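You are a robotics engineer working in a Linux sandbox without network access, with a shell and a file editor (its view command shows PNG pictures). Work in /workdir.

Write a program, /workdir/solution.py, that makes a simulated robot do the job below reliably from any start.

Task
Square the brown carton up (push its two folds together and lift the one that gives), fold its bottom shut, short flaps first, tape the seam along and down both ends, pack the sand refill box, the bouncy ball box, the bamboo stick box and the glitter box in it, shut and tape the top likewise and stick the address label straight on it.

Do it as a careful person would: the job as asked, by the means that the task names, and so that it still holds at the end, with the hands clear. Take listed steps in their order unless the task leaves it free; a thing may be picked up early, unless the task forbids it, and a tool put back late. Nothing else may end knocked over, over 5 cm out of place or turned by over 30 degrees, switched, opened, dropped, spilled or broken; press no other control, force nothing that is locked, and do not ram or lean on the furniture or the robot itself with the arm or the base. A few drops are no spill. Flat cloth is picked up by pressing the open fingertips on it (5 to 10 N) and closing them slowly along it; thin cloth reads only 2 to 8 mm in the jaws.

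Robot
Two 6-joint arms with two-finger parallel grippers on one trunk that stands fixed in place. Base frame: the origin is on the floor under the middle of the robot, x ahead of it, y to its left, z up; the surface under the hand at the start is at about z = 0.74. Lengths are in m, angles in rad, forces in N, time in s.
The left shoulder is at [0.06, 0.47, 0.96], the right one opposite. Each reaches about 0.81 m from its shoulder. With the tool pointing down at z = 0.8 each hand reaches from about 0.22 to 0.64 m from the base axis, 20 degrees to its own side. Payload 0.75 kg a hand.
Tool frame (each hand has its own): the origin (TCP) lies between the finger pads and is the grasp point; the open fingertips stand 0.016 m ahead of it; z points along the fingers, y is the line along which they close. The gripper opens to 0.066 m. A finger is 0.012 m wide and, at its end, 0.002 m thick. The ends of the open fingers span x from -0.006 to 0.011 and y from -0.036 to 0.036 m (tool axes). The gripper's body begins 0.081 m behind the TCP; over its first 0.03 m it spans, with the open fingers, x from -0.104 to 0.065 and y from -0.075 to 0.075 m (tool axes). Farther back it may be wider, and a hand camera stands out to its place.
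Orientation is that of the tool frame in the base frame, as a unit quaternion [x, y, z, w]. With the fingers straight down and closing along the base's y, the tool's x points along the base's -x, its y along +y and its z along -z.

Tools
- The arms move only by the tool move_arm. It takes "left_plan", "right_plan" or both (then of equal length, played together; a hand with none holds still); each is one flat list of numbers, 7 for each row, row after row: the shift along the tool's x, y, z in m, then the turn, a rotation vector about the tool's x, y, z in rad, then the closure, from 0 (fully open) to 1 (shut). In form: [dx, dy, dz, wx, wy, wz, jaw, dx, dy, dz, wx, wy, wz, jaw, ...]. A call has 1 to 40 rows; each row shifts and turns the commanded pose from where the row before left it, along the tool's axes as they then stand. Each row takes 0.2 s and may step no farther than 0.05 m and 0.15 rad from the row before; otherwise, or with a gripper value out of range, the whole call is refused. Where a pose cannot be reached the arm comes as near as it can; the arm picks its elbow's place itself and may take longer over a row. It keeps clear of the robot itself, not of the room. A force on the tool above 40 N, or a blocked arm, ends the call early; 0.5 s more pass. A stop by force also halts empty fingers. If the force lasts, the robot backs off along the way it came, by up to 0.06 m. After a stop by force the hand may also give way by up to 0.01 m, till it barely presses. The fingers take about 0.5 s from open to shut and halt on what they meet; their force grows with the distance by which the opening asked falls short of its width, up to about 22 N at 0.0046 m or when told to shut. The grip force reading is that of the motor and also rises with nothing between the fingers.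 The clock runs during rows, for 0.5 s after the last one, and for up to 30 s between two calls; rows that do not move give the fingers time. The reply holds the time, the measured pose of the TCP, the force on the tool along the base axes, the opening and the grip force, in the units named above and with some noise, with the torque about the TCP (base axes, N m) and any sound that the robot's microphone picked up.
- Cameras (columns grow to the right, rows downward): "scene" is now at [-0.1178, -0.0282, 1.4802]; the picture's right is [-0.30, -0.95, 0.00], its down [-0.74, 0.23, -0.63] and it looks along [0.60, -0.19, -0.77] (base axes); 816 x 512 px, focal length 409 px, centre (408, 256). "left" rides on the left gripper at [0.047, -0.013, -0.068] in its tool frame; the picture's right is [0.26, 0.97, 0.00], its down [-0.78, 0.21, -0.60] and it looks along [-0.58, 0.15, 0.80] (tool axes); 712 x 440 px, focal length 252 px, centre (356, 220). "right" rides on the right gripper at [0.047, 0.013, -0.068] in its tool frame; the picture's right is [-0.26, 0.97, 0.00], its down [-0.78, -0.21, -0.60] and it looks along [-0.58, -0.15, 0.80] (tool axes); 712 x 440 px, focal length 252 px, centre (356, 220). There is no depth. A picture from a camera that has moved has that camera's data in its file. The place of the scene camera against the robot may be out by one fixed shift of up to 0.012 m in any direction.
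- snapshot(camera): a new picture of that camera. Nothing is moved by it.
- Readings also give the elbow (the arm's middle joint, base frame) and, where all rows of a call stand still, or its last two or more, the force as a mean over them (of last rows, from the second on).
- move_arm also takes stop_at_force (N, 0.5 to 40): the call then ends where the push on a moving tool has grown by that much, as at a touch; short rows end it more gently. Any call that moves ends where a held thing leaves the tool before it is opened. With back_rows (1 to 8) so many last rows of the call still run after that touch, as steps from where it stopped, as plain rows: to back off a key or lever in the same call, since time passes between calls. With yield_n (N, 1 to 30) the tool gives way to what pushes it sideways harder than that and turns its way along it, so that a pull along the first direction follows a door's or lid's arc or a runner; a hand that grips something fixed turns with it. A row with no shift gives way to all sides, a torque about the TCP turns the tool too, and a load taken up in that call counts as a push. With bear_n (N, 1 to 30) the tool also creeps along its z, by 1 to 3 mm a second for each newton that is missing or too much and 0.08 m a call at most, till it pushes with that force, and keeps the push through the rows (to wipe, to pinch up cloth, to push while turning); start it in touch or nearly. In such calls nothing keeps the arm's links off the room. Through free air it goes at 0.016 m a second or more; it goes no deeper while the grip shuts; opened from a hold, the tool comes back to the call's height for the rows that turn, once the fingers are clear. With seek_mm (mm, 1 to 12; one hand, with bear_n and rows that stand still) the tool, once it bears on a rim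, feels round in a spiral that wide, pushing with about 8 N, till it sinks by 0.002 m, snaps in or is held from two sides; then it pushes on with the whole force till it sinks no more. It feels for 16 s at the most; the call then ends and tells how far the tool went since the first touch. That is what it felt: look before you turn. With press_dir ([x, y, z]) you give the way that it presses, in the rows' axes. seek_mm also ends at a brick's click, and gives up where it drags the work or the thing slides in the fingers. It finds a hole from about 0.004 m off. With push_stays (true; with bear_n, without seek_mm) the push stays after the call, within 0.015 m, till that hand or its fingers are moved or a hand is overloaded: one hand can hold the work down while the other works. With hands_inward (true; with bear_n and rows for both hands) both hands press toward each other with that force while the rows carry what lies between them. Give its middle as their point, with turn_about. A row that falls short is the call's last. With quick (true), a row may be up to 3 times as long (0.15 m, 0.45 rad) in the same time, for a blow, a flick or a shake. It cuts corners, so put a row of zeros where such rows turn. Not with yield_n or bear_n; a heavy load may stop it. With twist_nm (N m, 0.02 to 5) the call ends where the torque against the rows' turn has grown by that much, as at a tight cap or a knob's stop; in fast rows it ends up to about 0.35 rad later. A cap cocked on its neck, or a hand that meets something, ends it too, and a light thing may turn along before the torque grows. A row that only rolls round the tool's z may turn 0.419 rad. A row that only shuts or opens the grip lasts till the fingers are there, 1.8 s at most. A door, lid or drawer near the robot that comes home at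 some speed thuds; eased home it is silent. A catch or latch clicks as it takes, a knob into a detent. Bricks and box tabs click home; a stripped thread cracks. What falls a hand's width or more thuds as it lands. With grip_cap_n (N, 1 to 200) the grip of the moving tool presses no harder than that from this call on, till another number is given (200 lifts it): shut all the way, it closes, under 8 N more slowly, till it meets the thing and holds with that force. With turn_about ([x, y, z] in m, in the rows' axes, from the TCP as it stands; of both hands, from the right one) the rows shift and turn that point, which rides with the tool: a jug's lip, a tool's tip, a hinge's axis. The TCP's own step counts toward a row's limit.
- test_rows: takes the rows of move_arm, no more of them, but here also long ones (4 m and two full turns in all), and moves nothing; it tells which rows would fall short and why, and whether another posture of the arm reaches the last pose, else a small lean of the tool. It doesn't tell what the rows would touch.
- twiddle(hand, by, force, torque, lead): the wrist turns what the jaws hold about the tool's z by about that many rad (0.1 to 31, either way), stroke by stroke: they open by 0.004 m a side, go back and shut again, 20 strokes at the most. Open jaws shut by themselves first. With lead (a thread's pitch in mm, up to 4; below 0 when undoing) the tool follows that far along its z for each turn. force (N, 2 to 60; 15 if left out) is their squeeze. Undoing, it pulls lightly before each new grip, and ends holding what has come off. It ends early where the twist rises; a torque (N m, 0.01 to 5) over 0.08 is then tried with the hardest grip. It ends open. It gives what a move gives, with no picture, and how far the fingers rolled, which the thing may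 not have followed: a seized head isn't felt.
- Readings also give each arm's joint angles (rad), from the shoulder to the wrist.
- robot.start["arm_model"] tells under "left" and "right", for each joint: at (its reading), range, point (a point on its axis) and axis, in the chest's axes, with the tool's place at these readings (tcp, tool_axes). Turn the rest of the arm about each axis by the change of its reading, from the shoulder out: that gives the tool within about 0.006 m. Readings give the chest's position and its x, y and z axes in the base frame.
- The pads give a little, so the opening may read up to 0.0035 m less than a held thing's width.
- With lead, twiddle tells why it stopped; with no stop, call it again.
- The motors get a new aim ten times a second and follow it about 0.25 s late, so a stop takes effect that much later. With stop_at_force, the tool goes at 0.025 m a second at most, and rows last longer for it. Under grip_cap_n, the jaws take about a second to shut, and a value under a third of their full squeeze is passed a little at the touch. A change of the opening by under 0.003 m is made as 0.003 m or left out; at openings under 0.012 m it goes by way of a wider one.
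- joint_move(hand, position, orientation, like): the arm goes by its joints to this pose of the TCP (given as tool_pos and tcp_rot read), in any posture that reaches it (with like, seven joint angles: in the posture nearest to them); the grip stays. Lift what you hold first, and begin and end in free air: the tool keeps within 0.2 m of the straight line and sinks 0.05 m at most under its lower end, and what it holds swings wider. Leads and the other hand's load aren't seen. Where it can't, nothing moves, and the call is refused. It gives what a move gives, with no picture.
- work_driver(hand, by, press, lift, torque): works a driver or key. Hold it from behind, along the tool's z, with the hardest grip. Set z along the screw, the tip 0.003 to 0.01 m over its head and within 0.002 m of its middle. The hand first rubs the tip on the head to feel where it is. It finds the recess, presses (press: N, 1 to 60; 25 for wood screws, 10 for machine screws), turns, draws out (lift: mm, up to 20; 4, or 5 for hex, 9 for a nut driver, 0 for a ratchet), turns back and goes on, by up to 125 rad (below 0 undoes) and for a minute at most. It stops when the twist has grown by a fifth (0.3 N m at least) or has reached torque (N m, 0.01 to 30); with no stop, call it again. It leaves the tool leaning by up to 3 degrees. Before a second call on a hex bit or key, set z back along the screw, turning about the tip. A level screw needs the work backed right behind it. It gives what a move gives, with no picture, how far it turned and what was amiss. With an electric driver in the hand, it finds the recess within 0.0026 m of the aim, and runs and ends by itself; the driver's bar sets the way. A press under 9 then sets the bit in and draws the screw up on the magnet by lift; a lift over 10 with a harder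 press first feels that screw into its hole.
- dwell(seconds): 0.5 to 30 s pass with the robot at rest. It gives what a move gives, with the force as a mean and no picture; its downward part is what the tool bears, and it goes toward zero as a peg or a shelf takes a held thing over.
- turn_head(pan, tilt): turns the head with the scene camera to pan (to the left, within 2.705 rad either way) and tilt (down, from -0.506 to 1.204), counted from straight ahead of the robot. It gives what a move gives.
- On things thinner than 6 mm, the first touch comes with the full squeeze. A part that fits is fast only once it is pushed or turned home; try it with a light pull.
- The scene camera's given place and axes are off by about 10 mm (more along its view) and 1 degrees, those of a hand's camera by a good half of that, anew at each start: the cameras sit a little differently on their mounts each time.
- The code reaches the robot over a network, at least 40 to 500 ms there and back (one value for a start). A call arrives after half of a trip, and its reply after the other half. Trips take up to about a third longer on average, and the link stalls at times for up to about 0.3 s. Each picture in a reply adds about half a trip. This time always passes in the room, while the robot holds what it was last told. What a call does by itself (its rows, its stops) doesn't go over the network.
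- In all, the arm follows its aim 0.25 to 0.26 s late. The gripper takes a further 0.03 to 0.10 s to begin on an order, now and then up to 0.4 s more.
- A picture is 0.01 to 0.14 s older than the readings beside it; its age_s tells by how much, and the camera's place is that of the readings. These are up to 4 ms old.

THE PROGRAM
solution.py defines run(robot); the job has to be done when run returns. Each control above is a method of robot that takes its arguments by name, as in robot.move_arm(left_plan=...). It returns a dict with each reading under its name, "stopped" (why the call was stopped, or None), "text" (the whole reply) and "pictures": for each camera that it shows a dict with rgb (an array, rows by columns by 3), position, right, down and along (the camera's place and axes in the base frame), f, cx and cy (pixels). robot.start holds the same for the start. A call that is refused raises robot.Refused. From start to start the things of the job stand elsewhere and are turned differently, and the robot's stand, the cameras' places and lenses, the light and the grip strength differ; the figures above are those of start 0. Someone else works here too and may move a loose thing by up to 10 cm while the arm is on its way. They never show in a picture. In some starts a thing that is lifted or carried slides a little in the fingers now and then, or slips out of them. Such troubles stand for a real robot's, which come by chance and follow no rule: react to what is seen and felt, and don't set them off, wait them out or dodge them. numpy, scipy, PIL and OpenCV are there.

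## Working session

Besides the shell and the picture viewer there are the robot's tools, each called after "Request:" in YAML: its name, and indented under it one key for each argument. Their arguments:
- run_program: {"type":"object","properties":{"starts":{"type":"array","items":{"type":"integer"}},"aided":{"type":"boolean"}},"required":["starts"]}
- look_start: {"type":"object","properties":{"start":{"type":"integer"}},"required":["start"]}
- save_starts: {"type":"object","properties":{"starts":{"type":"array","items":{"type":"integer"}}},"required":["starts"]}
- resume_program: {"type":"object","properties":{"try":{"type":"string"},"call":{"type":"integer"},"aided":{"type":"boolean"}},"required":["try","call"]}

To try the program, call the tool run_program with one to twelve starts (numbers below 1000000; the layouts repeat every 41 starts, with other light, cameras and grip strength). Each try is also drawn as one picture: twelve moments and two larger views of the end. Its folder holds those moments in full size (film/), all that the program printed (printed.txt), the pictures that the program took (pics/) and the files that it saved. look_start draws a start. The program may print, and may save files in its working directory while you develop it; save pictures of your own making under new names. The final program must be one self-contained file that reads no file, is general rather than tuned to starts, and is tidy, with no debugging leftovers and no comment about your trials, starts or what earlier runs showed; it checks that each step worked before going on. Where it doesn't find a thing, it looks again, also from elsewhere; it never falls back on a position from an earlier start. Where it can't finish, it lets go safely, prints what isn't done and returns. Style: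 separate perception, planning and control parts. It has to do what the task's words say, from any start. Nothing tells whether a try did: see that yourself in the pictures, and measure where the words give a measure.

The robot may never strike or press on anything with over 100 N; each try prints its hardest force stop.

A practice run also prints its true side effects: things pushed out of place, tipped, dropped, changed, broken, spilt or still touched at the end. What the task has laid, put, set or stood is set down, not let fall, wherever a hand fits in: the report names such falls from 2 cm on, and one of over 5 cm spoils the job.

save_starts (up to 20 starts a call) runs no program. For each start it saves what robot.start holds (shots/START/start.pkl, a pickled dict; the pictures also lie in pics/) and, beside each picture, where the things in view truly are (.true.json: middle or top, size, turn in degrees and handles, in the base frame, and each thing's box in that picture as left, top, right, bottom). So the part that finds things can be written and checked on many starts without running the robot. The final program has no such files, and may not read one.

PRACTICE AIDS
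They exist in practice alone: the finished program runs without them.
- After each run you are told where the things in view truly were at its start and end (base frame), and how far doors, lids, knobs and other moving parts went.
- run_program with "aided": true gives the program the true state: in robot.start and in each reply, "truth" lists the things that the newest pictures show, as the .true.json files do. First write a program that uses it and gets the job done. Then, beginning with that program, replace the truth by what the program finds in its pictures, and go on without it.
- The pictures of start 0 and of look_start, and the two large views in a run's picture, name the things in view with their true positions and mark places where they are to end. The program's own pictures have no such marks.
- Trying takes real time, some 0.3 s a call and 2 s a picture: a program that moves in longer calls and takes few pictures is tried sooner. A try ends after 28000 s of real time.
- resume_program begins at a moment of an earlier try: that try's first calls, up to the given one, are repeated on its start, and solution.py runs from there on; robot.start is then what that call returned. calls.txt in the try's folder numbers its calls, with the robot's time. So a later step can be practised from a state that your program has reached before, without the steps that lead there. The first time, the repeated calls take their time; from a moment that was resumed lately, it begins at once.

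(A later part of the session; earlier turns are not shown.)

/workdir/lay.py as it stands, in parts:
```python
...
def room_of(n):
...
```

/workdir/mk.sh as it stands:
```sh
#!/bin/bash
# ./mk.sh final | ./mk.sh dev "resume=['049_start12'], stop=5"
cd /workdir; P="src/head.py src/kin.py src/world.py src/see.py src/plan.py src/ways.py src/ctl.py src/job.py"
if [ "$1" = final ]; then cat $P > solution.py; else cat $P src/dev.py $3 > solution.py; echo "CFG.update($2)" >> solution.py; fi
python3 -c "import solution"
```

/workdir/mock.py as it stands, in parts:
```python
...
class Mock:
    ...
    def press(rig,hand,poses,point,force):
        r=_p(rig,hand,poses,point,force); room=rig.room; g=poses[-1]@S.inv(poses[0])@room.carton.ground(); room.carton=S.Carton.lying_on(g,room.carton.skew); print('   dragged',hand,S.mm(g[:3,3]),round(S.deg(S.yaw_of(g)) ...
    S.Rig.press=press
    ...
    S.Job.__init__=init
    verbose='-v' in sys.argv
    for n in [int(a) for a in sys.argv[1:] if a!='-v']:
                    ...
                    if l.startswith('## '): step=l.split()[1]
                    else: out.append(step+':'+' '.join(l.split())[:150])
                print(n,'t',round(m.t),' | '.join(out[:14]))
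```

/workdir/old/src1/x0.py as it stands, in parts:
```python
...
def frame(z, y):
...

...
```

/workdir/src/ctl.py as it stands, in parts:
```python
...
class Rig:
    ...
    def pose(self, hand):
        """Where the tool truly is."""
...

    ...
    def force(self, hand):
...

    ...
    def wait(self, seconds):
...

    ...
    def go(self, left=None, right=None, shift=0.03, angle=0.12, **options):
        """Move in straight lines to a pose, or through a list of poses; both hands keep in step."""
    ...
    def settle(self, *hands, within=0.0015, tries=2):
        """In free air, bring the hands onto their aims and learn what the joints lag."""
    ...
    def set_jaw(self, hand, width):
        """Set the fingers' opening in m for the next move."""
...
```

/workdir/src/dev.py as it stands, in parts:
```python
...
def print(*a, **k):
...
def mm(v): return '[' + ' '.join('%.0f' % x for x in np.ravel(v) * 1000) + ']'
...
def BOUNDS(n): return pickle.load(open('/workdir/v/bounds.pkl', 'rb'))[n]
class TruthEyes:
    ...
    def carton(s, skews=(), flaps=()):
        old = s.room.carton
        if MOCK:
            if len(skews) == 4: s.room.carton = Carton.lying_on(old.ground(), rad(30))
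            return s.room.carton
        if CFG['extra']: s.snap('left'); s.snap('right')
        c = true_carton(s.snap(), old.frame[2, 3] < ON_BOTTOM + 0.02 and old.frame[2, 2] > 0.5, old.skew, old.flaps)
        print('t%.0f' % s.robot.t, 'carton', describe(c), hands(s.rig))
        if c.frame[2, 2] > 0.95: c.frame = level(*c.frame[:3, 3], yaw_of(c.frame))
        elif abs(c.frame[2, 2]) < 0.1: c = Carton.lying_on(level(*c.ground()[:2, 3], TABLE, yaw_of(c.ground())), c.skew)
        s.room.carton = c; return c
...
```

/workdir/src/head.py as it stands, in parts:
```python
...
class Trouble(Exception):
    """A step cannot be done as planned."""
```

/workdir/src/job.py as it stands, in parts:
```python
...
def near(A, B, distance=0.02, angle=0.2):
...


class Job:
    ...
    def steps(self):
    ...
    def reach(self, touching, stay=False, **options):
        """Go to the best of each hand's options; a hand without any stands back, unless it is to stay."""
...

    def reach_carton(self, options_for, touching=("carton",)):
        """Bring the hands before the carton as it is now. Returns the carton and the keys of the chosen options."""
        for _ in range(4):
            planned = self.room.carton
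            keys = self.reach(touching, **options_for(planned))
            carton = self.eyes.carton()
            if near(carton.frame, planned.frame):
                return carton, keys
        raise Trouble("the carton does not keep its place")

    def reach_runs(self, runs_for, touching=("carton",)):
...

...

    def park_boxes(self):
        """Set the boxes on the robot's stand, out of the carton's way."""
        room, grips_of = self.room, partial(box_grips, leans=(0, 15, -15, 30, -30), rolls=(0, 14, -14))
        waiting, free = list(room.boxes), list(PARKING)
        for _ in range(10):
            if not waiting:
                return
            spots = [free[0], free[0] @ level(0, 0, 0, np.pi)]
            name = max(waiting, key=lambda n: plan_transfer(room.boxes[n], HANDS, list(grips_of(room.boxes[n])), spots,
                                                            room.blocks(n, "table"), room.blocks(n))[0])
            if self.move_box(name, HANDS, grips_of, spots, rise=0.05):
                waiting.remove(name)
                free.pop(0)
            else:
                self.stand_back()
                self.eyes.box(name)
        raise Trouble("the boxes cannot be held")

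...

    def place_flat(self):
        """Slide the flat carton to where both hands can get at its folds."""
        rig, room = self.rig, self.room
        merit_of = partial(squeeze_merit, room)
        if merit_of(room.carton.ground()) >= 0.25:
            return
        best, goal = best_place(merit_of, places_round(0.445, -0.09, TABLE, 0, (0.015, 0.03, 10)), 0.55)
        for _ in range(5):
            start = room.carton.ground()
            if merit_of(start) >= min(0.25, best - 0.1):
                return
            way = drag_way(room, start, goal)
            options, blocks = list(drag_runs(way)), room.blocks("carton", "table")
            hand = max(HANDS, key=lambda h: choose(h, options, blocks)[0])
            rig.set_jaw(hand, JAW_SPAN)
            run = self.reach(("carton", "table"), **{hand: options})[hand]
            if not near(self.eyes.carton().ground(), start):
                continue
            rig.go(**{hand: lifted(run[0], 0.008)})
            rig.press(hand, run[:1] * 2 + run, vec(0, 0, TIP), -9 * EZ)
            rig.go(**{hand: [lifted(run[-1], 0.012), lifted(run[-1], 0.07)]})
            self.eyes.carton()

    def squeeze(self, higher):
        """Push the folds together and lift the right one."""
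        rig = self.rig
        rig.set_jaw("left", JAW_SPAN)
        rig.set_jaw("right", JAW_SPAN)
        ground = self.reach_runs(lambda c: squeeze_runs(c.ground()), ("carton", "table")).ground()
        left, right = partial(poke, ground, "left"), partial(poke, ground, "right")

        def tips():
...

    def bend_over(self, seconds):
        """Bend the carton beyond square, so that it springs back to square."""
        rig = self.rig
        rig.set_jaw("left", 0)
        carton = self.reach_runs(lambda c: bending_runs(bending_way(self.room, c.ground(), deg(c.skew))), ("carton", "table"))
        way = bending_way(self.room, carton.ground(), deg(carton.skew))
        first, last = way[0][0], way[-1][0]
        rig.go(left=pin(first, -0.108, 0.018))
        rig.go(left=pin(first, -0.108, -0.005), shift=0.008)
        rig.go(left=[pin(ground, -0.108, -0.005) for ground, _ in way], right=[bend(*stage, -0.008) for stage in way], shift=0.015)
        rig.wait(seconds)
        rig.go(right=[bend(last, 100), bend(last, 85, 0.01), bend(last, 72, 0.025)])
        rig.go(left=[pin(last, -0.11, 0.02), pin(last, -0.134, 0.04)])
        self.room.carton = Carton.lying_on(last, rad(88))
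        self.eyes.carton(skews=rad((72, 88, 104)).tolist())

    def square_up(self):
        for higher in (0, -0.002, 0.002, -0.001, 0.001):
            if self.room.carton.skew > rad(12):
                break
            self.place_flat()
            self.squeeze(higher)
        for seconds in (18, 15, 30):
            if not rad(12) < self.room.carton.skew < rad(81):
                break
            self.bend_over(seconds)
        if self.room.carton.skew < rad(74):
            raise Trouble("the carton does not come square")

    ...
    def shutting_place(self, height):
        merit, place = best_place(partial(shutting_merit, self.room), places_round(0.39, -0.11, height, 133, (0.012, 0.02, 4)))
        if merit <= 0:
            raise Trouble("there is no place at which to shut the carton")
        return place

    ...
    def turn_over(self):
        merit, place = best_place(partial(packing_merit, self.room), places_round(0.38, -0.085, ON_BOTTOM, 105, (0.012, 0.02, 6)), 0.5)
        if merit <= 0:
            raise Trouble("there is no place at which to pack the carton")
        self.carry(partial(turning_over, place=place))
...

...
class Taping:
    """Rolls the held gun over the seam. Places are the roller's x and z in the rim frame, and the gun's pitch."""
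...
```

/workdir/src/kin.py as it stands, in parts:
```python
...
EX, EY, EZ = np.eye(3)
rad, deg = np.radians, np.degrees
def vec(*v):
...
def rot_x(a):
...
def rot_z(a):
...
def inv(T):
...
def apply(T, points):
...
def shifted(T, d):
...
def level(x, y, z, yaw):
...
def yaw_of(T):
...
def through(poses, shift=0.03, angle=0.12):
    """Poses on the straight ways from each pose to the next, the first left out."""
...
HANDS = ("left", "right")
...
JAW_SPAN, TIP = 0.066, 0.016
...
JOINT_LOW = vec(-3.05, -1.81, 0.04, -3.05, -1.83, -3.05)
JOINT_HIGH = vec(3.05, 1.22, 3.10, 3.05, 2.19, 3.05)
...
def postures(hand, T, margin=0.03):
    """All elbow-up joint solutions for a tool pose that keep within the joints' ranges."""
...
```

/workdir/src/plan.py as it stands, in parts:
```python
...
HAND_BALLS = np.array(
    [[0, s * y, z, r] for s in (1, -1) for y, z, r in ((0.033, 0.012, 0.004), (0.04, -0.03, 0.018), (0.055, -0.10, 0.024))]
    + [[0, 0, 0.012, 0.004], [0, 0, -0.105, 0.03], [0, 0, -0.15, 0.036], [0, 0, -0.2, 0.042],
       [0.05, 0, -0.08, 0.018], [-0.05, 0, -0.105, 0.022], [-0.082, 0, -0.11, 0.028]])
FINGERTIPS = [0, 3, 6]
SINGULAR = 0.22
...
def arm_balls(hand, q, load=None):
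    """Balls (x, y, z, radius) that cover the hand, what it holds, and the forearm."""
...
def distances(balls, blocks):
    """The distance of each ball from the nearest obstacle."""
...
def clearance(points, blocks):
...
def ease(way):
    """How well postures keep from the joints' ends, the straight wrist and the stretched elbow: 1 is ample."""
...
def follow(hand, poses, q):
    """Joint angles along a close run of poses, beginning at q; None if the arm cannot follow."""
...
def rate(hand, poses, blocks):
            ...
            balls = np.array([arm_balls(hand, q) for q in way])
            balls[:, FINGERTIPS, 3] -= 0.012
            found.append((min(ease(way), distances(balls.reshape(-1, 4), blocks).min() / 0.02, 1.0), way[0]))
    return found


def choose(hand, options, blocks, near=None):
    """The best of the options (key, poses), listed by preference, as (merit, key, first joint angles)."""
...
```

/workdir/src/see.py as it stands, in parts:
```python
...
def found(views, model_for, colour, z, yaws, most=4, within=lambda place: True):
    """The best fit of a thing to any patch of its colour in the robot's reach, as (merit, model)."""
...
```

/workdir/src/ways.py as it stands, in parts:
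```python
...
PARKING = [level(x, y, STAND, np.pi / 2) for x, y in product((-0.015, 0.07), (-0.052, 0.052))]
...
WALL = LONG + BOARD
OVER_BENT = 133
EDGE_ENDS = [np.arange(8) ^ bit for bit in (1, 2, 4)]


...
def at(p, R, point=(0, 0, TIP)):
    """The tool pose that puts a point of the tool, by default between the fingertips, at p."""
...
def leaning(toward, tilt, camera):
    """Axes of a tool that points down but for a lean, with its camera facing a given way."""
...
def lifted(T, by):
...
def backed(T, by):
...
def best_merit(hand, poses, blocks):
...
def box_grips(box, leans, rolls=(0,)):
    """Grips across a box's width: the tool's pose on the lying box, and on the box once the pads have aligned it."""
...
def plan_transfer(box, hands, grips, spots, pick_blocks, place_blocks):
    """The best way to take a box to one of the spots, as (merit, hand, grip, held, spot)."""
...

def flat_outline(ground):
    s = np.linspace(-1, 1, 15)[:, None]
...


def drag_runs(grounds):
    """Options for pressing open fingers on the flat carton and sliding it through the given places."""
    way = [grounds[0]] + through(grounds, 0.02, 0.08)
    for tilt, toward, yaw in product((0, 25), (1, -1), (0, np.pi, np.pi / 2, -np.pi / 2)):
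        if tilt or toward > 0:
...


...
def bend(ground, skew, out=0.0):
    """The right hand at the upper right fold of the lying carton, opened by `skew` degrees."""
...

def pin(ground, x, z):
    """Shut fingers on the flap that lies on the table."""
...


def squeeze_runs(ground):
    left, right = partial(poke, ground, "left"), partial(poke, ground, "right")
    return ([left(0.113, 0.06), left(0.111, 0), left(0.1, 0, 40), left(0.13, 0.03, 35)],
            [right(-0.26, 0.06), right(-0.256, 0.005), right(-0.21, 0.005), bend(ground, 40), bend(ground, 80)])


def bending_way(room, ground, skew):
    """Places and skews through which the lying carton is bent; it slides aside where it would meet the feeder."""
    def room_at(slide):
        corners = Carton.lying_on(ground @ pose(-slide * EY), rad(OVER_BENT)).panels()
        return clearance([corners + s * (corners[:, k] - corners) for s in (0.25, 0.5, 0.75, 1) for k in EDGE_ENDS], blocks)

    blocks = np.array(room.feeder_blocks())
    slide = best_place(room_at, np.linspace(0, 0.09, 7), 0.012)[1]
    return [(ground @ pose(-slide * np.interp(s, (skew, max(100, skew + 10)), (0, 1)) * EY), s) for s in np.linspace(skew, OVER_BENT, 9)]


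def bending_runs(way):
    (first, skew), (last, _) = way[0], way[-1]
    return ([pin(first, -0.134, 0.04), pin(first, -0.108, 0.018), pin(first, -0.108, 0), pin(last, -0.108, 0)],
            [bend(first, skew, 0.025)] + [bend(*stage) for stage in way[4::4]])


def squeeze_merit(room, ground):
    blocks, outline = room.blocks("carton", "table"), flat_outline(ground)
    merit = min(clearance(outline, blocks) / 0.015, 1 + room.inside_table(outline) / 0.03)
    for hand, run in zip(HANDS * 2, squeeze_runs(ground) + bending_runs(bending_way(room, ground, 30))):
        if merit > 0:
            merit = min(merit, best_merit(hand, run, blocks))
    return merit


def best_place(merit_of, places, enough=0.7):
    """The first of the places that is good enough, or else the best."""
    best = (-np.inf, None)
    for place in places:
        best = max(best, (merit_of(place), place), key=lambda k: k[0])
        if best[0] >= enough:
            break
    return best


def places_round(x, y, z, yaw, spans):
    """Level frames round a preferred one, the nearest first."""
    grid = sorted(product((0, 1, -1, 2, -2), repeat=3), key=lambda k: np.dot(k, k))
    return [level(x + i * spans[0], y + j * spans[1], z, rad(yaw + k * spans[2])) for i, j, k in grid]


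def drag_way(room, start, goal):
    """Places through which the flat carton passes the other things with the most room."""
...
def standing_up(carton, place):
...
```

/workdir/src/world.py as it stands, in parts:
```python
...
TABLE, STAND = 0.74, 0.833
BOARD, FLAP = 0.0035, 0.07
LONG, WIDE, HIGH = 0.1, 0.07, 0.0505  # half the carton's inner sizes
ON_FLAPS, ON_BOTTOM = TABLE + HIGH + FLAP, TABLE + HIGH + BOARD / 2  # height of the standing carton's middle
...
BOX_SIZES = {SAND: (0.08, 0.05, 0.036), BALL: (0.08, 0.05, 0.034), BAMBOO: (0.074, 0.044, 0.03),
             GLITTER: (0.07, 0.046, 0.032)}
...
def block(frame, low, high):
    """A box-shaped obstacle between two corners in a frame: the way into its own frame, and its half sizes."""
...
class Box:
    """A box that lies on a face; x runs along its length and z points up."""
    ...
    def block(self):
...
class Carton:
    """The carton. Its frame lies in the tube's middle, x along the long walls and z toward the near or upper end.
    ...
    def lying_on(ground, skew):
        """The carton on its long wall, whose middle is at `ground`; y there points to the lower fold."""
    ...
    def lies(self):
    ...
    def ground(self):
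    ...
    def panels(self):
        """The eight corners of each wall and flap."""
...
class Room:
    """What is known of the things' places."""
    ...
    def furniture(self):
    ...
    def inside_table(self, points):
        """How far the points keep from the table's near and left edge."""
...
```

View /tmp/a.png

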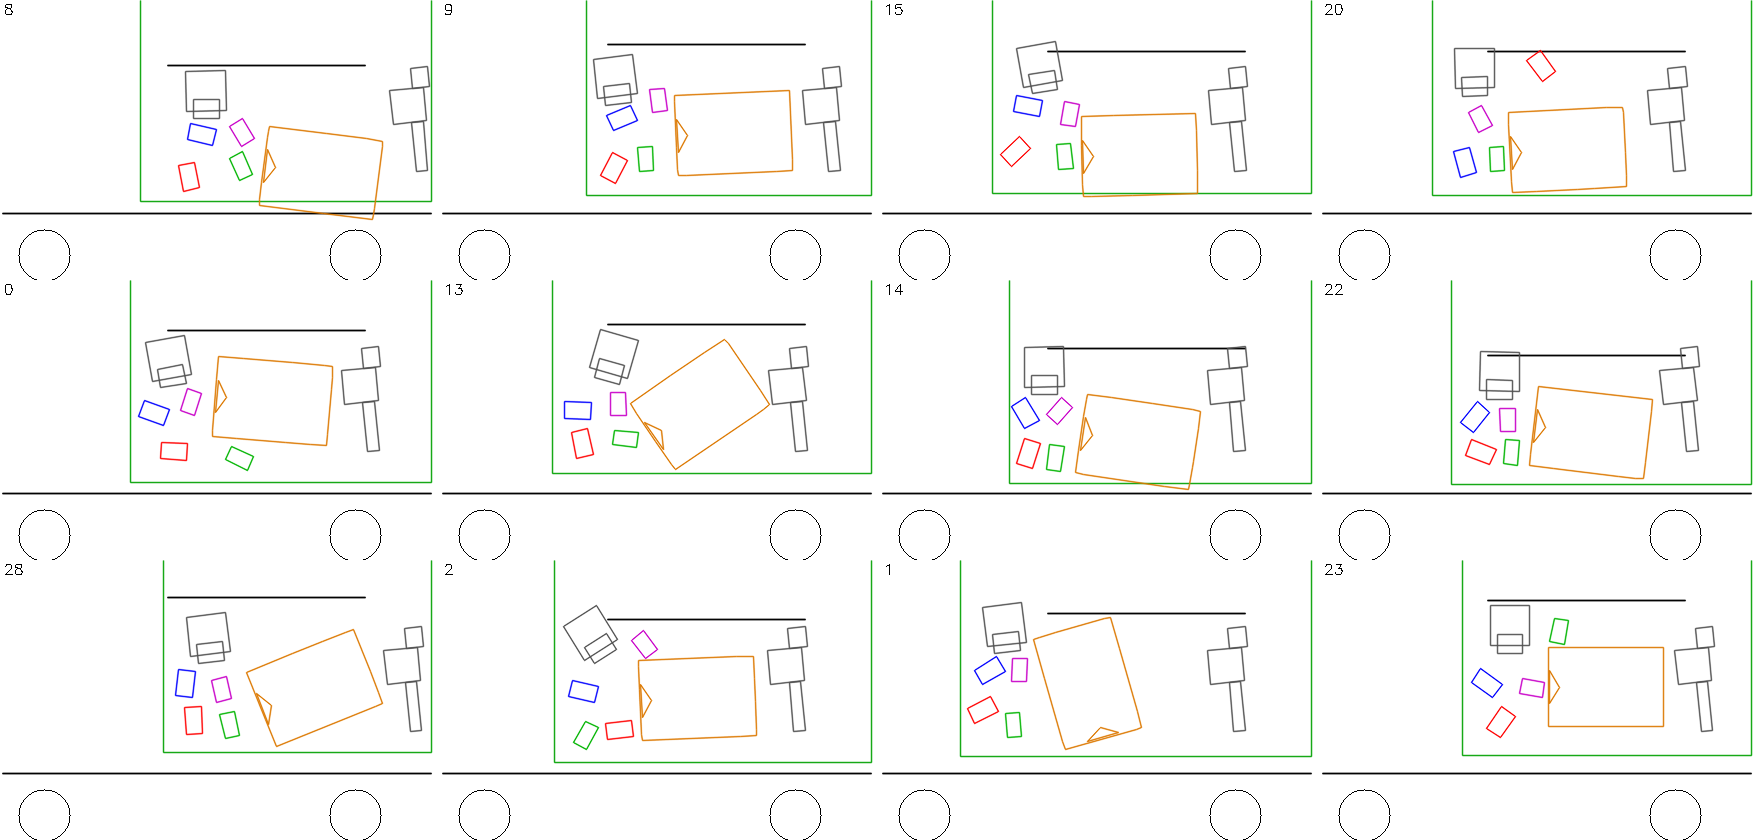

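```bash
cd /workdir && cat > q1.py <<'E'
from lay import *
def parts(room,g):
    blocks,o=room.blocks('carton','table'),flat_outline(g)
    return [clearance(o,blocks)/0.015,1+room.inside_table(o)/0.03]+[best_merit(h,r,blocks) for h,r in zip(HANDS*2,squeeze_runs(g)+bending_runs(bending_way(room,g,30)))]
for n in map(int,sys.argv[1:]):
    room=room_of(n); room.boxes={}; print('start',n,'feeder',mm(room.feeder[:2,3]),mm(BOUNDS(n)),'  (clear, table, sqL, sqR, pin, bend = c t l r p b)')
    for yaw in (-30,-15,0,15):
        for x in (0.46,0.43,0.40,0.37,0.34):
            row=[]
            for y in (0.03,0,-0.03,-0.06,-0.09,-0.12,-0.15,-0.18,-0.21):
                p=parts(room,level(x,y,TABLE,rad(yaw))); row.append('%4.1f%s'%(max(min(p),-1),'ctlrpb'[np.argmin(p)]))
            print('%3d %.2f'%(yaw,x),*row)
E
python3 q1.py 22 28
```

```text
start 22 feeder [530 62] [215 605 209]   (clear, table, sqL, sqR, pin, bend = c t l r p b)
-30 0.46 -0.8l -1.0l -1.0l -1.0l -1.0l -1.0l -1.0l -1.0l -1.0l
-30 0.43 -0.9l -1.0l -1.0l -1.0l -1.0l -1.0l -1.0l -1.0l -1.0l
-30 0.40 -1.0p -1.0p -1.0p -1.0p -1.0l -1.0l -1.0l -1.0l -1.0l
-30 0.37 -1.0c -1.0c -1.0c -1.0c -1.0c -1.0c -1.0c -1.0c -1.0c
-30 0.34 -1.0c -1.0c -1.0c -1.0c -1.0c -1.0c -1.0c -1.0c -1.0c
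-15 0.46 -0.7c -1.0l -1.0l -1.0l -1.0l -1.0l -1.0l -1.0l -1.0l
-15 0.43 -0.7c -1.0l -1.0l -1.0l -1.0l -1.0l -1.0l -1.0l -1.0l
-15 0.40 -0.7c -1.0p -1.0p -1.0p -1.0p -0.8l -0.6p -1.0l -1.0l
-15 0.37 -1.0p -1.0p -1.0p -1.0p -1.0p -1.0p -1.0p -1.0p -1.0p
-15 0.34 -1.0p -1.0p -1.0p -1.0p -1.0p -1.0p -1.0p -1.0p -1.0p
  0 0.46 -0.7c -0.7c -1.0l -1.0l -1.0l -1.0l -1.0l -1.0r -1.0r
  0 0.43 -0.7c -0.7c -0.8l -0.8l -1.0p -1.0p -1.0p -1.0r -1.0r
  0 0.40 -1.0p -1.0p -1.0p -1.0p -1.0p -1.0p -1.0p -1.0p -1.0l
  0 0.37 -1.0p -1.0p -1.0p -1.0p -1.0p -1.0p -1.0p -1.0p -1.0p
  0 0.34 -1.0p -1.0p -1.0p -1.0p -1.0p -1.0p -1.0p -1.0p -1.0p
 15 0.46 -0.8c -0.8c -0.8c -1.0p -1.0p -1.0p -1.0p -1.0r -1.0r
 15 0.43 -0.7c -0.7c -0.7c -0.7c -1.0p -1.0p -1.0p -1.0r -1.0r
 15 0.40 -1.0p -1.0p -1.0p -1.0p -1.0p -1.0p -1.0p -1.0r -1.0r
 15 0.37 -1.0p -1.0p -1.0p -1.0p -1.0p -1.0l -1.0p -1.0r -1.0r
 15 0.34 -1.0p -1.0p -1.0p -1.0p -1.0p -1.0l -1.0l -1.0p -1.0p
start 28 feeder [582 -28] [249 720 110]   (clear, table, sqL, sqR, pin, bend = c t l r p b)
-30 0.46 -1.0t -1.0l -1.0l -1.0l -1.0l -1.0l -1.0l -1.0l -1.0l
-30 0.43 -1.0t -0.7c -0.7c -1.0l -1.0l -1.0l -1.0l -1.0l -1.0l
-30 0.40 -1.0t -1.0t -1.0t -1.0t -1.0p -1.0p -1.0t -1.0t -1.0t
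-30 0.37 -1.0c -1.0c -1.0c -1.0c -1.0c -1.0c -1.0c -1.0c -1.0c
-30 0.34 -1.0c -1.0c -1.0c -1.0c -1.0c -1.0c -1.0c -1.0c -1.0c
-15 0.46 -0.7t -0.7c -0.7c -0.7c -0.7c -1.0l -1.0l -1.0l -1.0l
-15 0.43 -0.7t -0.6c -0.7c -0.7c -0.7c -0.7c -1.0l -1.0l -1.0l
-15 0.40 -0.7t -0.6p -0.9p -0.9p -0.7p -0.7p -1.0p -1.0l -1.0l
-15 0.37 -1.0p -1.0p -1.0p -1.0p -1.0p -1.0p -1.0p -1.0p -1.0p
-15 0.34 -1.0p -1.0p -1.0p -1.0p -1.0p -1.0p -1.0p -1.0p -1.0p
  0 0.46 -0.7c -0.7c -0.7c -0.7c -0.7c -1.0p -1.0l -1.0l -1.0l
  0 0.43 -0.5c -0.4c -0.4c -0.6c -1.0p -1.0p -1.0p -1.0l -1.0l
  0 0.40 -1.0p -1.0p -1.0p -1.0p -1.0p -1.0p -1.0p -1.0p -1.0l
  0 0.37 -1.0p -1.0p -1.0p -1.0p -1.0p -1.0p -1.0p -1.0p -1.0p
  0 0.34 -1.0p -1.0p -1.0p -1.0p -1.0p -1.0p -1.0p -1.0p -1.0p
 15 0.46 -0.7t -0.7c -0.7c -0.7c -0.7c -1.0p -1.0p -1.0l -1.0l
 15 0.43 -0.7t -0.7c -1.0p -0.6p -1.0p -1.0p -1.0p -1.0p -1.0l
 15 0.40 -1.0p -1.0p -1.0p -1.0p -1.0p -1.0p -1.0p -1.0p -1.0p
 15 0.37 -1.0p -1.0p -1.0p -1.0p -1.0p -1.0l -1.0p -1.0p -1.0p
 15 0.34 -1.0p -1.0p -1.0p -1.0p -1.0p -1.0l -1.0l -1.0p -1.0p
```

```bash
cd /workdir && cat > q2.py <<'E'
from lay import *
def slabs(c,skip=()):
    out=[]
    for i,p in enumerate(c.panels()):
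        if i in skip: continue
        S=(p[[4,2,1]]-p[0])/2; h=np.linalg.norm(S,axis=1); R=(S/h[:,None]).T; out.append(block(pose(p.mean(0),R),-h,h))
    return np.array(out)
g=level(0,0,TABLE,0)
low=[i for i,p in enumerate(Carton.lying_on(g,rad(60)).panels()) if p[:,2].max()<TABLE+0.005]
B=np.vstack([slabs(Carton.lying_on(g,rad(s)),low) for s in np.linspace(28,133,12)])
def pin2(ground,x,z,az,tilt,cam,y):
    t=rot_z(rad(az))@EX; return ground@at((x,y,z),leaning(t,tilt,rot_z(rad(cam))@t))
SH=HAND_BALLS.copy(); SH[[0,3],1]=0; SH[[1,4],1]*=0.2
def cl(k):
    T=pin2(g,-0.108,0,*k); b=np.column_stack([apply(T,SH[:,:3]),SH[:,3]]); d=distances(b,B); return d[[1,2,4,5,7,8,9,10,11,12]].min(), (b[:,2]-b[:,3])[[2,5,7,8,10,11,12]].min()-TABLE
if __name__=='__main__':
    print('now',cl((160,43,0,0.02)))
    K=[k for k in product((180,160,145,130),(30,36,43,50,58,66),(0,30,-30,60,-60,90,-90,120,-120,150,-150,180),(0.0,0.02,0.04)) if cl(k)[0]>0.002 and cl(k)[1]>0.012]
    print(len(K)); room=Room(); blocks=np.array(room.furniture()[:4])
    G=[level(x,y,TABLE,rad(a)) for x,y,a in product((0.43,0.405,0.38),(-0.06,-0.12,-0.18,-0.22),(10,-5,-20))]
    M=np.array([[best_merit('left',[pin2(gg,-0.134,0.04,*k),pin2(gg,-0.108,0,*k)],blocks) for gg in G] for k in K])
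    cov=np.zeros(len(G))
    for _ in range(5):
        i=np.argmax(np.maximum(np.minimum(M,0.6),cov).sum(1)); cov=np.maximum(cov,np.minimum(M[i],0.6)); print(K[i],mm(cl(K[i]))); print(np.round(np.maximum(M[i],0),1).reshape(3,12))
E
python3 q2.py
```

```text
now (np.float64(-0.016004188902713528), np.float64(0.018110037352315422))
17
(180, 50, 30, 0.04) [5 15]
[[0.  0.  0.1 0.  0.  0.1 0.  0.  0.1 0.  0.  0. ]
 [0.  0.  0.  0.  0.  0.  0.  0.  0.  0.  0.  0. ]
 [0.  0.  0.  0.  0.  0.  0.  0.  0.  0.  0.  0. ]]
(180, 43, 60, 0.0) [6 26]
[[0. 0. 0. 0. 0. 0. 0. 0. 0. 0. 0. 0.]
 [0. 0. 0. 0. 0. 0. 0. 0. 0. 0. 0. 0.]
 [0. 0. 0. 0. 0. 0. 0. 0. 0. 0. 0. 0.]]
(180, 43, 60, 0.0) [6 26]
[[0. 0. 0. 0. 0. 0. 0. 0. 0. 0. 0. 0.]
 [0. 0. 0. 0. 0. 0. 0. 0. 0. 0. 0. 0.]
 [0. 0. 0. 0. 0. 0. 0. 0. 0. 0. 0. 0.]]
(180, 43, 60, 0.0) [6 26]
[[0. 0. 0. 0. 0. 0. 0. 0. 0. 0. 0. 0.]
 [0. 0. 0. 0. 0. 0. 0. 0. 0. 0. 0. 0.]
 [0. 0. 0. 0. 0. 0. 0. 0. 0. 0. 0. 0.]]
(180, 43, 60, 0.0) [6 26]
[[0. 0. 0. 0. 0. 0. 0. 0. 0. 0. 0. 0.]
 [0. 0. 0. 0. 0. 0. 0. 0. 0. 0. 0. 0.]
 [0. 0. 0. 0. 0. 0. 0. 0. 0. 0. 0. 0.]]
```

```bash
cd /workdir && cp -r src src_before_bend && python3 - <<'E'
w=open('src/ways.py').read()
a=w.index('def pin(ground'); b=w.index('def best_place')
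w=w[:a]+'''def squeeze_runs(ground):
    left, right = partial(poke, ground, "left"), partial(poke, ground, "right")
    return ([left(0.113, 0.06), left(0.111, 0), left(0.1, 0, 40), left(0.13, 0.03, 35)],
            [right(-0.26, 0.06), right(-0.256, 0.005), right(-0.21, 0.005), bend(ground, 40), bend(ground, 80)])


def rolled(ground, skew):
    """Bent beyond square, the lying carton is rolled up onto its lower right fold: its ground then, and the roll."""
    roll = np.interp(skew, (92, OVER_BENT), (0, 24))
    return ground @ pose(-WALL * EY, rot_x(rad(roll))) @ pose(WALL * EY), roll


def bending(ground, skew, out=0.0):
    """Both hands on the end walls of the lying carton, beside the folds that they push together."""
    (frame, roll), s = rolled(ground, skew), rad(skew)
    spot = vec(0, LONG, BOARD) + 0.022 * vec(0, -np.cos(s), np.sin(s)) + (BOARD + max(out, -0.003)) * vec(0, np.sin(s), np.cos(s))
    tilt = np.interp(skew - roll, (30, 92, 109), (17, 44, 57)) - roll
    return frame @ at(spot, leaning(EY, tilt + 2 * roll, EY), (-0.006, 0, TIP)), bend(ground, skew - roll, out)


def bending_runs(ground, skew):
    return list(map(list, zip(bending(ground, skew, 0.03), *(bending(ground, s) for s in (skew, 92, OVER_BENT)))))


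def carton_room(carton, blocks):
    corners = carton.panels()
    return clearance([corners + s * (corners[:, k] - corners) for s in (0.25, 0.5, 0.75, 1) for k in EDGE_ENDS], blocks)


def squeeze_merit(room, ground):
    """How well the flat carton can be squared up and stood up where it lies."""
    blocks, outline = room.blocks("carton", "table"), flat_outline(ground)
    merit = min(clearance(outline, blocks) / 0.015, 2 + room.inside_table(outline) / 0.03)
    for skew in (35, 65, 92, 110, OVER_BENT):
        if merit > 0:
            merit = min(merit, carton_room(Carton.lying_on(rolled(ground, skew)[0], rad(skew)), blocks) / 0.015)
    for hand, run in zip(HANDS * 2, list(squeeze_runs(ground)) + bending_runs(ground, 30)):
        if merit > 0:
            merit = min(merit, best_merit(hand, run, blocks))
    if merit > 0.25:
        for hand, options in standing_up(Carton.lying_on(ground, np.pi / 2), SHUTTING_PLACE).items():
            merit = min(merit, 0.2 + choose(hand, options, blocks)[0])
    return merit


'''+w[b:]
w=w.replace("OVER_BENT = 133\n","OVER_BENT = 133\nSHUTTING_PLACE = level(0.39, -0.11, TABLE, rad(133))\n")
w=w.replace("    tilt = np.interp(skew - roll, (30, 92, 109), (17, 44, 57)) - roll\n    return frame @ at(spot, leaning(EY, tilt + 2 * roll, EY)","    tilt = np.interp(skew - roll, (30, 92, 109), (17, 44, 57)) + roll\n    return frame @ at(spot, leaning(EY, tilt, EY)")
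w=w.replace('''def places_round(x, y, z, yaw, spans):
    """Level frames round a preferred one, the nearest first."""
    grid = sorted(product((0, 1, -1, 2, -2), repeat=3), key=lambda k: np.dot(k, k))
    return [level(x + i * spans[0], y + j * spans[1], z, rad(yaw + k * spans[2])) for i, j, k in grid]
''','''def places_round(place, z, spans):
    """Level frames at height z round a preferred one, the nearest first."""
    grid = sorted(product((0, 1, -1, 2, -2), repeat=3), key=lambda k: np.dot(k, k))
    return [level(place[0, 3] + i * spans[0], place[1, 3] + j * spans[1], z, yaw_of(place) + rad(k * spans[2])) for i, j, k in grid]
''')
w=w.replace("SHUTTING_PLACE = level(0.39, -0.11, TABLE, rad(133))\n","SQUEEZING_PLACE, SHUTTING_PLACE = level(0.385, -0.08, TABLE, 0), level(0.39, -0.11, TABLE, rad(133))\nPACKING_PLACE = level(0.38, -0.085, TABLE, rad(105))\n")
w=w.replace('''def flat_outline(ground):''','''def nudge_runs(box, shift):
    """Options for pressing shut fingers on a box and sliding it."""
    top = apply(box.frame, (0, 0, box.size[2] / 2))
    for tilt, azimuth, camera in product((30, 50, 10), rad((180, 135, 225)), (1, -1)):
        toward = rot_z(azimuth) @ EX
        first = at(top, leaning(toward, tilt, -camera * toward))
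        yield [first] + steps(first, shifted(first, shift), 0.01), [backed(first, 0.04), first, shifted(first, shift)]


def nudge_merit(room, name, grips, spots, shift):
    """How well a box can be slid by `shift` and then be taken."""
    box = room.boxes[name]
    way = [Box(shifted(box.frame, s * shift), box.size) for s in np.linspace(0.25, 1, 6)]
    outline = np.vstack([(b.corners() + b.corners()[k] * s) / (1 + s) for b in way for k in EDGE_ENDS for s in (0, 1)])
    merit = min(clearance(outline, room.blocks(name, "table")) / 0.005, room.inside_table(way[-1].corners()) / 0.01)
    if merit > 0:
        merit = min(merit, plan_transfer(way[-1], HANDS, grips, spots, room.blocks(name, "table"), room.blocks(name))[0])
    return merit


def flat_outline(ground):''')
open('src/ways.py','w').write(w)

p=open('src/plan.py').read()
p=p.replace('''            balls[:, FINGERTIPS, 3] -= 0.012
            found.append((min(ease(way), distances(balls.reshape(-1, 4), blocks).min() / 0.02, 1.0), way[0]))''','''            balls[:, FINGERTIPS, 3] -= 0.012
            over_table = (balls[:, HAND_BODY, 2] - balls[:, HAND_BODY, 3]).min() - TABLE
            found.append((min(ease(way), distances(balls.reshape(-1, 4), blocks).min() / 0.02, over_table / 0.012, 1.0), way[0]))''')
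p=p.replace("FINGERTIPS = [0, 3, 6]","FINGERTIPS, HAND_BODY = [0, 3, 6], [2, 5, 7, 8, 9, 10, 11, 12]")
open('src/plan.py','w').write(p)

j=open('src/job.py').read()
a=j.index('    def bend_over(self'); b=j.index('    def square_up(self')
j=j[:a]+'''    def bend_over(self, seconds):
        """Bend the carton beyond square, so that it springs back to square."""
        rig = self.rig
        rig.set_jaw("left", JAW_SPAN)
        rig.set_jaw("right", JAW_SPAN)
        carton = self.reach_runs(lambda c: bending_runs(c.ground(), deg(c.skew)), ("carton", "table"))
        ground, skew = carton.ground(), deg(carton.skew)

        def move(stages, shift):
            rig.go(*map(list, zip(*(bending(ground, *stage) for stage in stages))), shift=shift)

        move([(skew, 0.012)], 0.02)
        rig.settle(*HANDS)
        move([(skew, -0.002)] + [(s, -0.008) for s in np.linspace(skew + 5, OVER_BENT, 14)], 0.012)
        rig.wait(seconds)
        move([(s, -0.005) for s in (123, 113, 103, 92)] + [(88, 0.012), (85, 0.03)], 0.012)
        self.room.carton = Carton.lying_on(ground, rad(88))
        self.eyes.carton(skews=rad((40, 72, 88, 104)).tolist())

'''+j[b:]
a=j.index('    def place_flat(self'); b=j.index('    def squeeze(self')
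j=j[:a]+'''    def place_flat(self):
        """Slide the flat carton to where both hands can get at its folds."""
        rig, room = self.rig, self.room
        merit_of = partial(squeeze_merit, room)
        if merit_of(room.carton.ground()) >= 0.35:
            return
        best, goal = best_place(merit_of, places_round(SQUEEZING_PLACE, TABLE, (0.02, 0.025, 8)), 0.65)
        for _ in range(7):
            start = room.carton.ground()
            if merit_of(start) >= min(0.35, best - 0.15):
                return
            way, blocks = [start] + through(drag_way(room, start, goal), 0.02, 0.08), room.blocks("carton", "table")
            parts = [(hand, list(drag_runs(way[:max(2, int(share * len(way)))]))) for share in (1, 0.6, 0.3) for hand in HANDS[::-1]]
            hand, options = best_place(lambda part: choose(*part, blocks)[0], parts, 0.4)[1]
            rig.set_jaw(hand, JAW_SPAN)
            run = self.reach(("carton", "table"), **{hand: options})[hand]
            if not near(self.eyes.carton().ground(), start):
                continue
            rig.go(**{hand: lifted(run[0], 0.008)})
            rig.press(hand, run[:1] * 2 + run, vec(0, 0, TIP), -9 * EZ)
            rig.go(**{hand: [lifted(run[-1], 0.012), lifted(run[-1], 0.07)]})
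            room.carton = Carton.lying_on(run[-1] @ inv(run[0]) @ start, room.carton.skew)
            self.eyes.carton()

'''+j[b:]
j=j.replace("places_round(0.39, -0.11, height, 133, (0.012, 0.02, 4))","places_round(SHUTTING_PLACE, height, (0.012, 0.02, 4))").replace("places_round(0.38, -0.085, ON_BOTTOM, 105, (0.012, 0.02, 6))","places_round(PACKING_PLACE, ON_BOTTOM, (0.012, 0.02, 6))")
j=j.replace('''        for _ in range(4):
            box = room.boxes[name]
            merit, hand, grip, held, spot = plan_transfer(box, hands, list(grips_of(box)), spots,
                                                          room.blocks(name, "table"), room.blocks(name, *touching))
            if merit <= 0:
                raise Trouble(f"the {name} is out of reach")
''','''        for _ in range(5):
            box = room.boxes[name]
            merit, hand, grip, held, spot = plan_transfer(box, hands, list(grips_of(box)), spots,
                                                          room.blocks(name, "table"), room.blocks(name, *touching))
            if merit <= 0.1:
                self.nudge_box(name, list(grips_of(box)), spots)
                continue
''')
j=j.replace('''    def park_boxes(self):''','''    def nudge_box(self, name, grips, spots):
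        """Slide a box with the fingertips to where it can be gripped."""
        rig, room, box = self.rig, self.room, self.room.boxes[name]
        shifts = sorted((vec(x, y, 0) for x, y in product((-0.03, -0.06, -0.09, 0), (0, 0.04, -0.04, 0.08, -0.08))), key=np.linalg.norm)
        merit, shift = best_place(partial(nudge_merit, room, name, grips, spots), shifts[1:], 0.6)
        if merit <= 0.1:
            raise Trouble(f"the {name} is out of reach")
        options = list(nudge_runs(box, shift))
        hand = max(HANDS, key=lambda h: choose(h, options, room.blocks(name))[0])
        rig.set_jaw(hand, 0)
        run = self.reach((name,), **{hand: options})[hand]
        if near(self.eyes.box(name).frame, box.frame, 0.008):
            rig.go(**{hand: backed(run[0], 0.008)})
            rig.settle(hand)
            rig.press(hand, run[:1] * 2 + run, vec(0, 0, TIP), -6 * EZ)
            rig.go(**{hand: [lifted(run[-1], 0.012), lifted(run[-1], 0.06)]})
            room.boxes[name] = Box(shifted(box.frame, shift), box.size)
            self.eyes.box(name)

    def park_boxes(self):''')
open('src/job.py','w').write(j)
w=open('src/ways.py').read()
w=w.replace('''def drag_runs(grounds):
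    """Options for pressing open fingers on the flat carton and sliding it through the given places."""
    way = [grounds[0]] + through(grounds, 0.02, 0.08)
''','''def drag_runs(way):
    """Options for pressing open fingers on the flat carton and sliding it along a close run of places."""
''')
open('src/ways.py','w').write(w)
m=open('mock.py').read()
m=m.replace("g=poses[-1]@S.inv(poses[0])@room.carton.ground(); room.carton=S.Carton.lying_on(g,room.carton.skew); print('   dragged',hand,S.mm(g[:3,3]),round(S.deg(S.yaw_of(g)))); return r","g=poses[-1]@S.inv(poses[0])@room.carton.ground(); print(*(('   dragged',hand,S.mm(g[:2,3]),round(S.deg(S.yaw_of(g)))) if force[2]<-7 else ('   nudged',hand,S.mm((poses[-1]-poses[0])[:2,3])))); return r")
m=m.replace("    verbose=","    S.Taping.where=lambda s:S.vec(s.key[0],0,s.key[1])\n    verbose=")
m=m.replace("else: out.append","elif not (step=='9' and 'low' in l) and not 'jump' in l: out.append")
open('mock.py','w').write(m)
E
cat > mall.sh <<'E'
#!/bin/bash
cd /workdir; (timeout 550 python3 mock.py $(seq 0 2 30) > /tmp/m0.txt 2>&1 & timeout 550 python3 mock.py $(seq 1 2 29) > /tmp/m1.txt 2>&1; wait); cat /tmp/m0.txt /tmp/m1.txt | sort -n | sed "s/low merit/lm/g; s/'//g" | cut -c1-300
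E
chmod +x mall.sh; ./mk.sh dev "stop=1" && time ./mall.sh
```

```text
0 t 239 2:dragged right [385 -80] 0 | 2:!! TROUBLE t239 square the carton up the carton does not come square [square_up:1932]
1 t 248 2:dragged right [385 -80] 0 | 2:!! TROUBLE t248 square the carton up the carton does not come square [square_up:1932]
2 t 243 1:lm {right: 0.44} | 2:dragged right [385 -80] 0 | 2:!! TROUBLE t243 square the carton up the carton does not come square [square_up:1932]
3 t 244 2:dragged right [385 -80] 0 | 2:!! TROUBLE t244 square the carton up the carton does not come square [square_up:1932]
4 t 239 2:dragged right [385 -80] 0 | 2:!! TROUBLE t239 square the carton up the carton does not come square [square_up:1932]
5 t 237 2:dragged right [385 -80] -8 | 2:!! TROUBLE t237 square the carton up the carton does not come square [square_up:1932]
6 t 235 1:lm {left: 0.44} | 2:dragged right [385 -80] 0 | 2:!! TROUBLE t235 square the carton up the carton does not come square [square_up:1932]
7 t 237 2:dragged right [385 -80] 0 | 2:!! TROUBLE t237 square the carton up the carton does not come square [square_up:1932]
8 t 253 1:nudged left [-30 0] | 2:dragged right [345 -80] 8 | 2:!! TROUBLE t253 square the carton up the carton does not come square [square_up:1932]
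9 t 261 1:nudged left [-30 0] | 2:dragged right [385 -80] 0 | 2:!! TROUBLE t261 square the carton up the carton does not come square [square_up:1932]
10 t 238 2:dragged right [385 -80] 0 | 2:!! TROUBLE t238 square the carton up the carton does not come square [square_up:1932]
11 t 233 2:dragged right [385 -80] 0 | 2:!! TROUBLE t233 square the carton up the carton does not come square [square_up:1932]
12 t 231 2:dragged right [385 -80] 0 | 2:!! TROUBLE t231 square the carton up the carton does not come square [square_up:1932]
13 t 235 2:dragged right [385 -80] 0 | 2:!! TROUBLE t235 square the carton up the carton does not come square [square_up:1932]
14 t 230 2:!! TROUBLE t230 square the carton up the carton does not come square [square_up:1932]
15 t 237 1:nudged left [-30 0] | 2:!! TROUBLE t237 square the carton up the carton does not come square [square_up:1932]
16 t 236 1:lm {left: 0.4} | 2:dragged right [385 -80] 0 | 2:!! TROUBLE t236 square the carton up the carton does not come square [square_up:1932]
17 t 232 2:dragged right [385 -80] 0 | 2:!! TROUBLE t232 square the carton up the carton does not come square [square_up:1932]
18 t 228 2:!! TROUBLE t228 square the carton up the carton does not come square [square_up:1932]
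19 t 238 2:lm {left: 0.41, right: 1.0} | 2:lm {left: 0.41, right: 1.0} | 2:lm {left: 0.41, right: 1.0} | 2:!! TROUBLE t238 square the carton up the carton does not come square [square_up:1932]
20 t 238 1:lm {right: 0.36} | 1:nudged right [-30 0] | 2:!! TROUBLE t238 square the carton up the carton does not come square [square_up:1932]
21 t 237 2:dragged right [385 -80] 0 | 2:!! TROUBLE t237 square the carton up the carton does not come square [square_up:1932]
22 t 236 2:dragged right [365 -105] 0 | 2:!! TROUBLE t236 square the carton up the carton does not come square [square_up:1932]
23 t 242 1:lm {right: 0.35} | 1:lm {right: 0.38} | 2:dragged right [385 -80] 0 | 2:!! TROUBLE t242 square the carton up the carton does not come square [square_up:1932]
24 t 233 2:dragged right [385 -80] 0 | 2:!! TROUBLE t233 square the carton up the carton does not come square [square_up:1932]
25 t 234 2:dragged right [385 -80] 0 | 2:!! TROUBLE t234 square the carton up the carton does not come square [square_up:1932]
26 t 234 2:dragged right [385 -80] 0 | 2:!! TROUBLE t234 square the carton up the carton does not come square [square_up:1932]
27 t 229 2:!! TROUBLE t229 square the carton up the carton does not come square [square_up:1932]
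28 t 239 0:!! UNREACHABLE left call 1 row 0 [ 0.353 -0.004 0.996] [-0. 0. -1.] | 2:dragged right [385 -80] 0 | 2:!! TROUBLE t239 square the carton up the carton does not come square [square_up:1932]
29 t 237 2:dragged right [385 -80] 0 | 2:!! TROUBLE t237 square the carton up the carton does not come square [square_up:1932]
30 t 230 2:!! TROUBLE t230 square the carton up the carton does not come square [square_up:1932]
real	0m12.932s
user	0m24.296s
sys	0m0.482s
```

```bash
cd /workdir && sed -i 's/if len(skews) == 4: s.room/if skews and skews[0] < 0.1: s.room/' src/dev.py && ./mk.sh dev "stop=1" && time ./mall.sh
```

```text
0 t 469 2:dragged right [385 -80] 0 | 9:!! TROUBLE t469 pack the boxes the glitter box is out of reach [pack:1826, move_box:1742, nudge_box:1789]
1 t 479 2:dragged right [385 -80] 0 | 9:!! TROUBLE t479 pack the boxes the glitter box is out of reach [pack:1826, move_box:1742, nudge_box:1789]
2 t 473 1:lm {right: 0.44} | 2:dragged right [385 -80] 0 | 9:!! TROUBLE t473 pack the boxes the glitter box is out of reach [pack:1826, move_box:1742, nudge_box:1789]
3 t 473 2:dragged right [385 -80] 0 | 9:!! TROUBLE t473 pack the boxes the glitter box is out of reach [pack:1826, move_box:1742, nudge_box:1789]
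4 t 468 2:dragged right [385 -80] 0 | 9:!! TROUBLE t468 pack the boxes the glitter box is out of reach [pack:1826, move_box:1742, nudge_box:1789]
5 t 467 2:dragged right [385 -80] -8 | 9:!! TROUBLE t467 pack the boxes the glitter box is out of reach [pack:1826, move_box:1742, nudge_box:1789]
6 t 464 1:lm {left: 0.44} | 2:dragged right [385 -80] 0 | 9:!! TROUBLE t464 pack the boxes the glitter box is out of reach [pack:1826, move_box:1742, nudge_box:1789]
7 t 466 2:dragged right [385 -80] 0 | 9:!! TROUBLE t466 pack the boxes the glitter box is out of reach [pack:1826, move_box:1742, nudge_box:1789]
8 t 424 1:nudged left [-30 0] | 2:dragged right [345 -80] 8 | 7:lm {left: 0.3, right: 1.0} | 9:!! TROUBLE t424 pack the boxes the bouncy ball box is out of reach [pack:1826, move_box:1742, nudge_box:1789]
9 t 442 1:nudged left [-30 0] | 2:dragged right [385 -80] 0 | 9:!! TROUBLE t442 pack the boxes the bouncy ball box is out of reach [pack:1826, move_box:1742, nudge_box:1789]
10 t 469 2:dragged right [385 -80] 0 | 9:!! TROUBLE t469 pack the boxes the glitter box is out of reach [pack:1826, move_box:1742, nudge_box:1789]
11 t 463 2:dragged right [385 -80] 0 | 9:!! TROUBLE t463 pack the boxes the glitter box is out of reach [pack:1826, move_box:1742, nudge_box:1789]
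12 t 439 2:dragged right [385 -80] 0 | 9:!! TROUBLE t439 pack the boxes the bamboo stick box is out of reach [pack:1826, move_box:1742, nudge_box:1789]
13 t 465 2:dragged right [385 -80] 0 | 9:!! TROUBLE t465 pack the boxes the glitter box is out of reach [pack:1826, move_box:1742, nudge_box:1789]
14 t 316 7:!! TROUBLE t316 turn the carton over there is no place at which to pack the carton [turn_over:1979]
15 t 422 1:nudged left [-30 0] | 9:!! TROUBLE t422 pack the boxes the bouncy ball box is out of reach [pack:1826, move_box:1742, nudge_box:1789]
16 t 466 1:lm {left: 0.4} | 2:dragged right [385 -80] 0 | 9:!! TROUBLE t466 pack the boxes the glitter box is out of reach [pack:1826, move_box:1742, nudge_box:1789]
17 t 461 2:dragged right [385 -80] 0 | 9:!! TROUBLE t461 pack the boxes the glitter box is out of reach [pack:1826, move_box:1742, nudge_box:1789]
18 t 456 9:!! TROUBLE t456 pack the boxes the glitter box is out of reach [pack:1826, move_box:1742, nudge_box:1789]
19 t 455 2:lm {left: 0.41, right: 1.0} | 9:!! TROUBLE t455 pack the boxes the glitter box is out of reach [pack:1826, move_box:1742, nudge_box:1789]
20 t 385 1:lm {right: 0.36} | 1:nudged right [-30 0] | 9:!! TROUBLE t385 pack the boxes the sand refill box is out of reach [pack:1826, move_box:1742, nudge_box:1789]
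21 t 445 2:dragged right [385 -80] 0 | 9:!! TROUBLE t445 pack the boxes the bamboo stick box is out of reach [pack:1826, move_box:1742, nudge_box:1789]
22 t 442 2:dragged right [365 -105] 0 | 7:lm {left: 0.34, right: 1.0} | 9:!! TROUBLE t442 pack the boxes the bamboo stick box is out of reach [pack:1826, move_box:1742, nudge_box:1789]
23 t 447 1:lm {right: 0.35} | 1:lm {right: 0.38} | 2:dragged right [385 -80] 0 | 9:!! TROUBLE t447 pack the boxes the bamboo stick box is out of reach [pack:1826, move_box:1742, nudge_box:1789]
24 t 441 2:dragged right [385 -80] 0 | 9:!! TROUBLE t441 pack the boxes the bamboo stick box is out of reach [pack:1826, move_box:1742, nudge_box:1789]
25 t 440 2:dragged right [385 -80] 0 | 9:!! TROUBLE t440 pack the boxes the bamboo stick box is out of reach [pack:1826, move_box:1742, nudge_box:1789]
26 t 464 2:dragged right [385 -80] 0 | 9:!! TROUBLE t464 pack the boxes the glitter box is out of reach [pack:1826, move_box:1742, nudge_box:1789]
27 t 451 9:!! TROUBLE t451 pack the boxes the glitter box is out of reach [pack:1826, move_box:1742, nudge_box:1789]
28 t 444 0:!! UNREACHABLE left call 1 row 0 [ 0.353 -0.004 0.996] [-0. 0. -1.] | 2:dragged right [385 -80] 0 | 9:!! TROUBLE t444 pack the boxes the bamboo stick box is out of reach [pack:1826, move_box:1742, nudge_box:1789]
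29 t 467 2:dragged right [385 -80] 0 | 9:!! TROUBLE t467 pack the boxes the glitter box is out of reach [pack:1826, move_box:1742, nudge_box:1789]
30 t 415 9:!! TROUBLE t415 pack the boxes the bouncy ball box is out of reach [pack:1826, move_box:1742, nudge_box:1789]
real	0m50.309s
user	1m24.749s
sys	0m0.556s
```

```bash
cd /workdir && cat > q3.py <<'E'
from lay import *
def why(hand,poses,blocks):
    run=through(poses,0.04,0.16); out=[]
    for q in postures(hand,poses[0]):
        way=follow(hand,run,q)
        if way is None: out.append('cannot follow'); continue
        b=np.array([arm_balls(hand,q) for q in way]); b[:,FINGERTIPS,3]-=0.012
        D=np.array([distances(b.reshape(-1,4),blocks[i:i+1]) for i in range(len(blocks))]); i,k=np.unravel_index(D.argmin(),D.shape)
        W=np.array(way); out.append('ease %.2f (q3 %.2f q5 %.2f lo%d %.2f hi%d %.2f) dist %.3f block %d ball %d'%(ease(way),W[:,2].min(),abs(W[:,4]).min(),(W-JOINT_LOW).min(0).argmin()+1,(W-JOINT_LOW).min(),(JOINT_HIGH-W).min(0).argmin()+1,(JOINT_HIGH-W).min(),D.min(),i,k%b.shape[1]))
    return out
if __name__=='__main__':
    room=room_of(0); room.carton=None
    room.boxes={n:Box(lifted(p,s[2]/2),s) for (n,s),p in zip(BOX_SIZES.items(),PARKING)}
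    for n,b in room.boxes.items():
        for g,h in box_grips(b,(-14,)): print(n,why('right',[lifted(b.frame@g,0.07),b.frame@g],room.blocks(n,'table')))
E
python3 q3.py
```

```text
sand refill box ['ease 0.71 (q3 1.85 q5 0.70 lo6 0.14 hi2 0.97) dist 0.022 block 6 ball 1']
sand refill box ['ease 1.73 (q3 1.36 q5 1.37 lo3 1.32 hi5 0.62) dist 0.021 block 1 ball 2']
bouncy ball box ['ease 0.41 (q3 1.37 q5 0.89 lo6 0.08 hi2 0.68) dist 0.018 block 7 ball 1']
bouncy ball box ['ease -0.22 (q3 0.39 q5 1.73 lo3 0.35 hi5 0.19) dist 0.018 block 7 ball 4']
bamboo stick box []
bamboo stick box ['ease 1.81 (q3 1.41 q5 1.35 lo3 1.37 hi5 0.65) dist 0.011 block 5 ball 1']
glitter box []
glitter box ['ease 0.04 (q3 0.52 q5 1.70 lo3 0.48 hi5 0.26) dist 0.014 block 6 ball 1']
```

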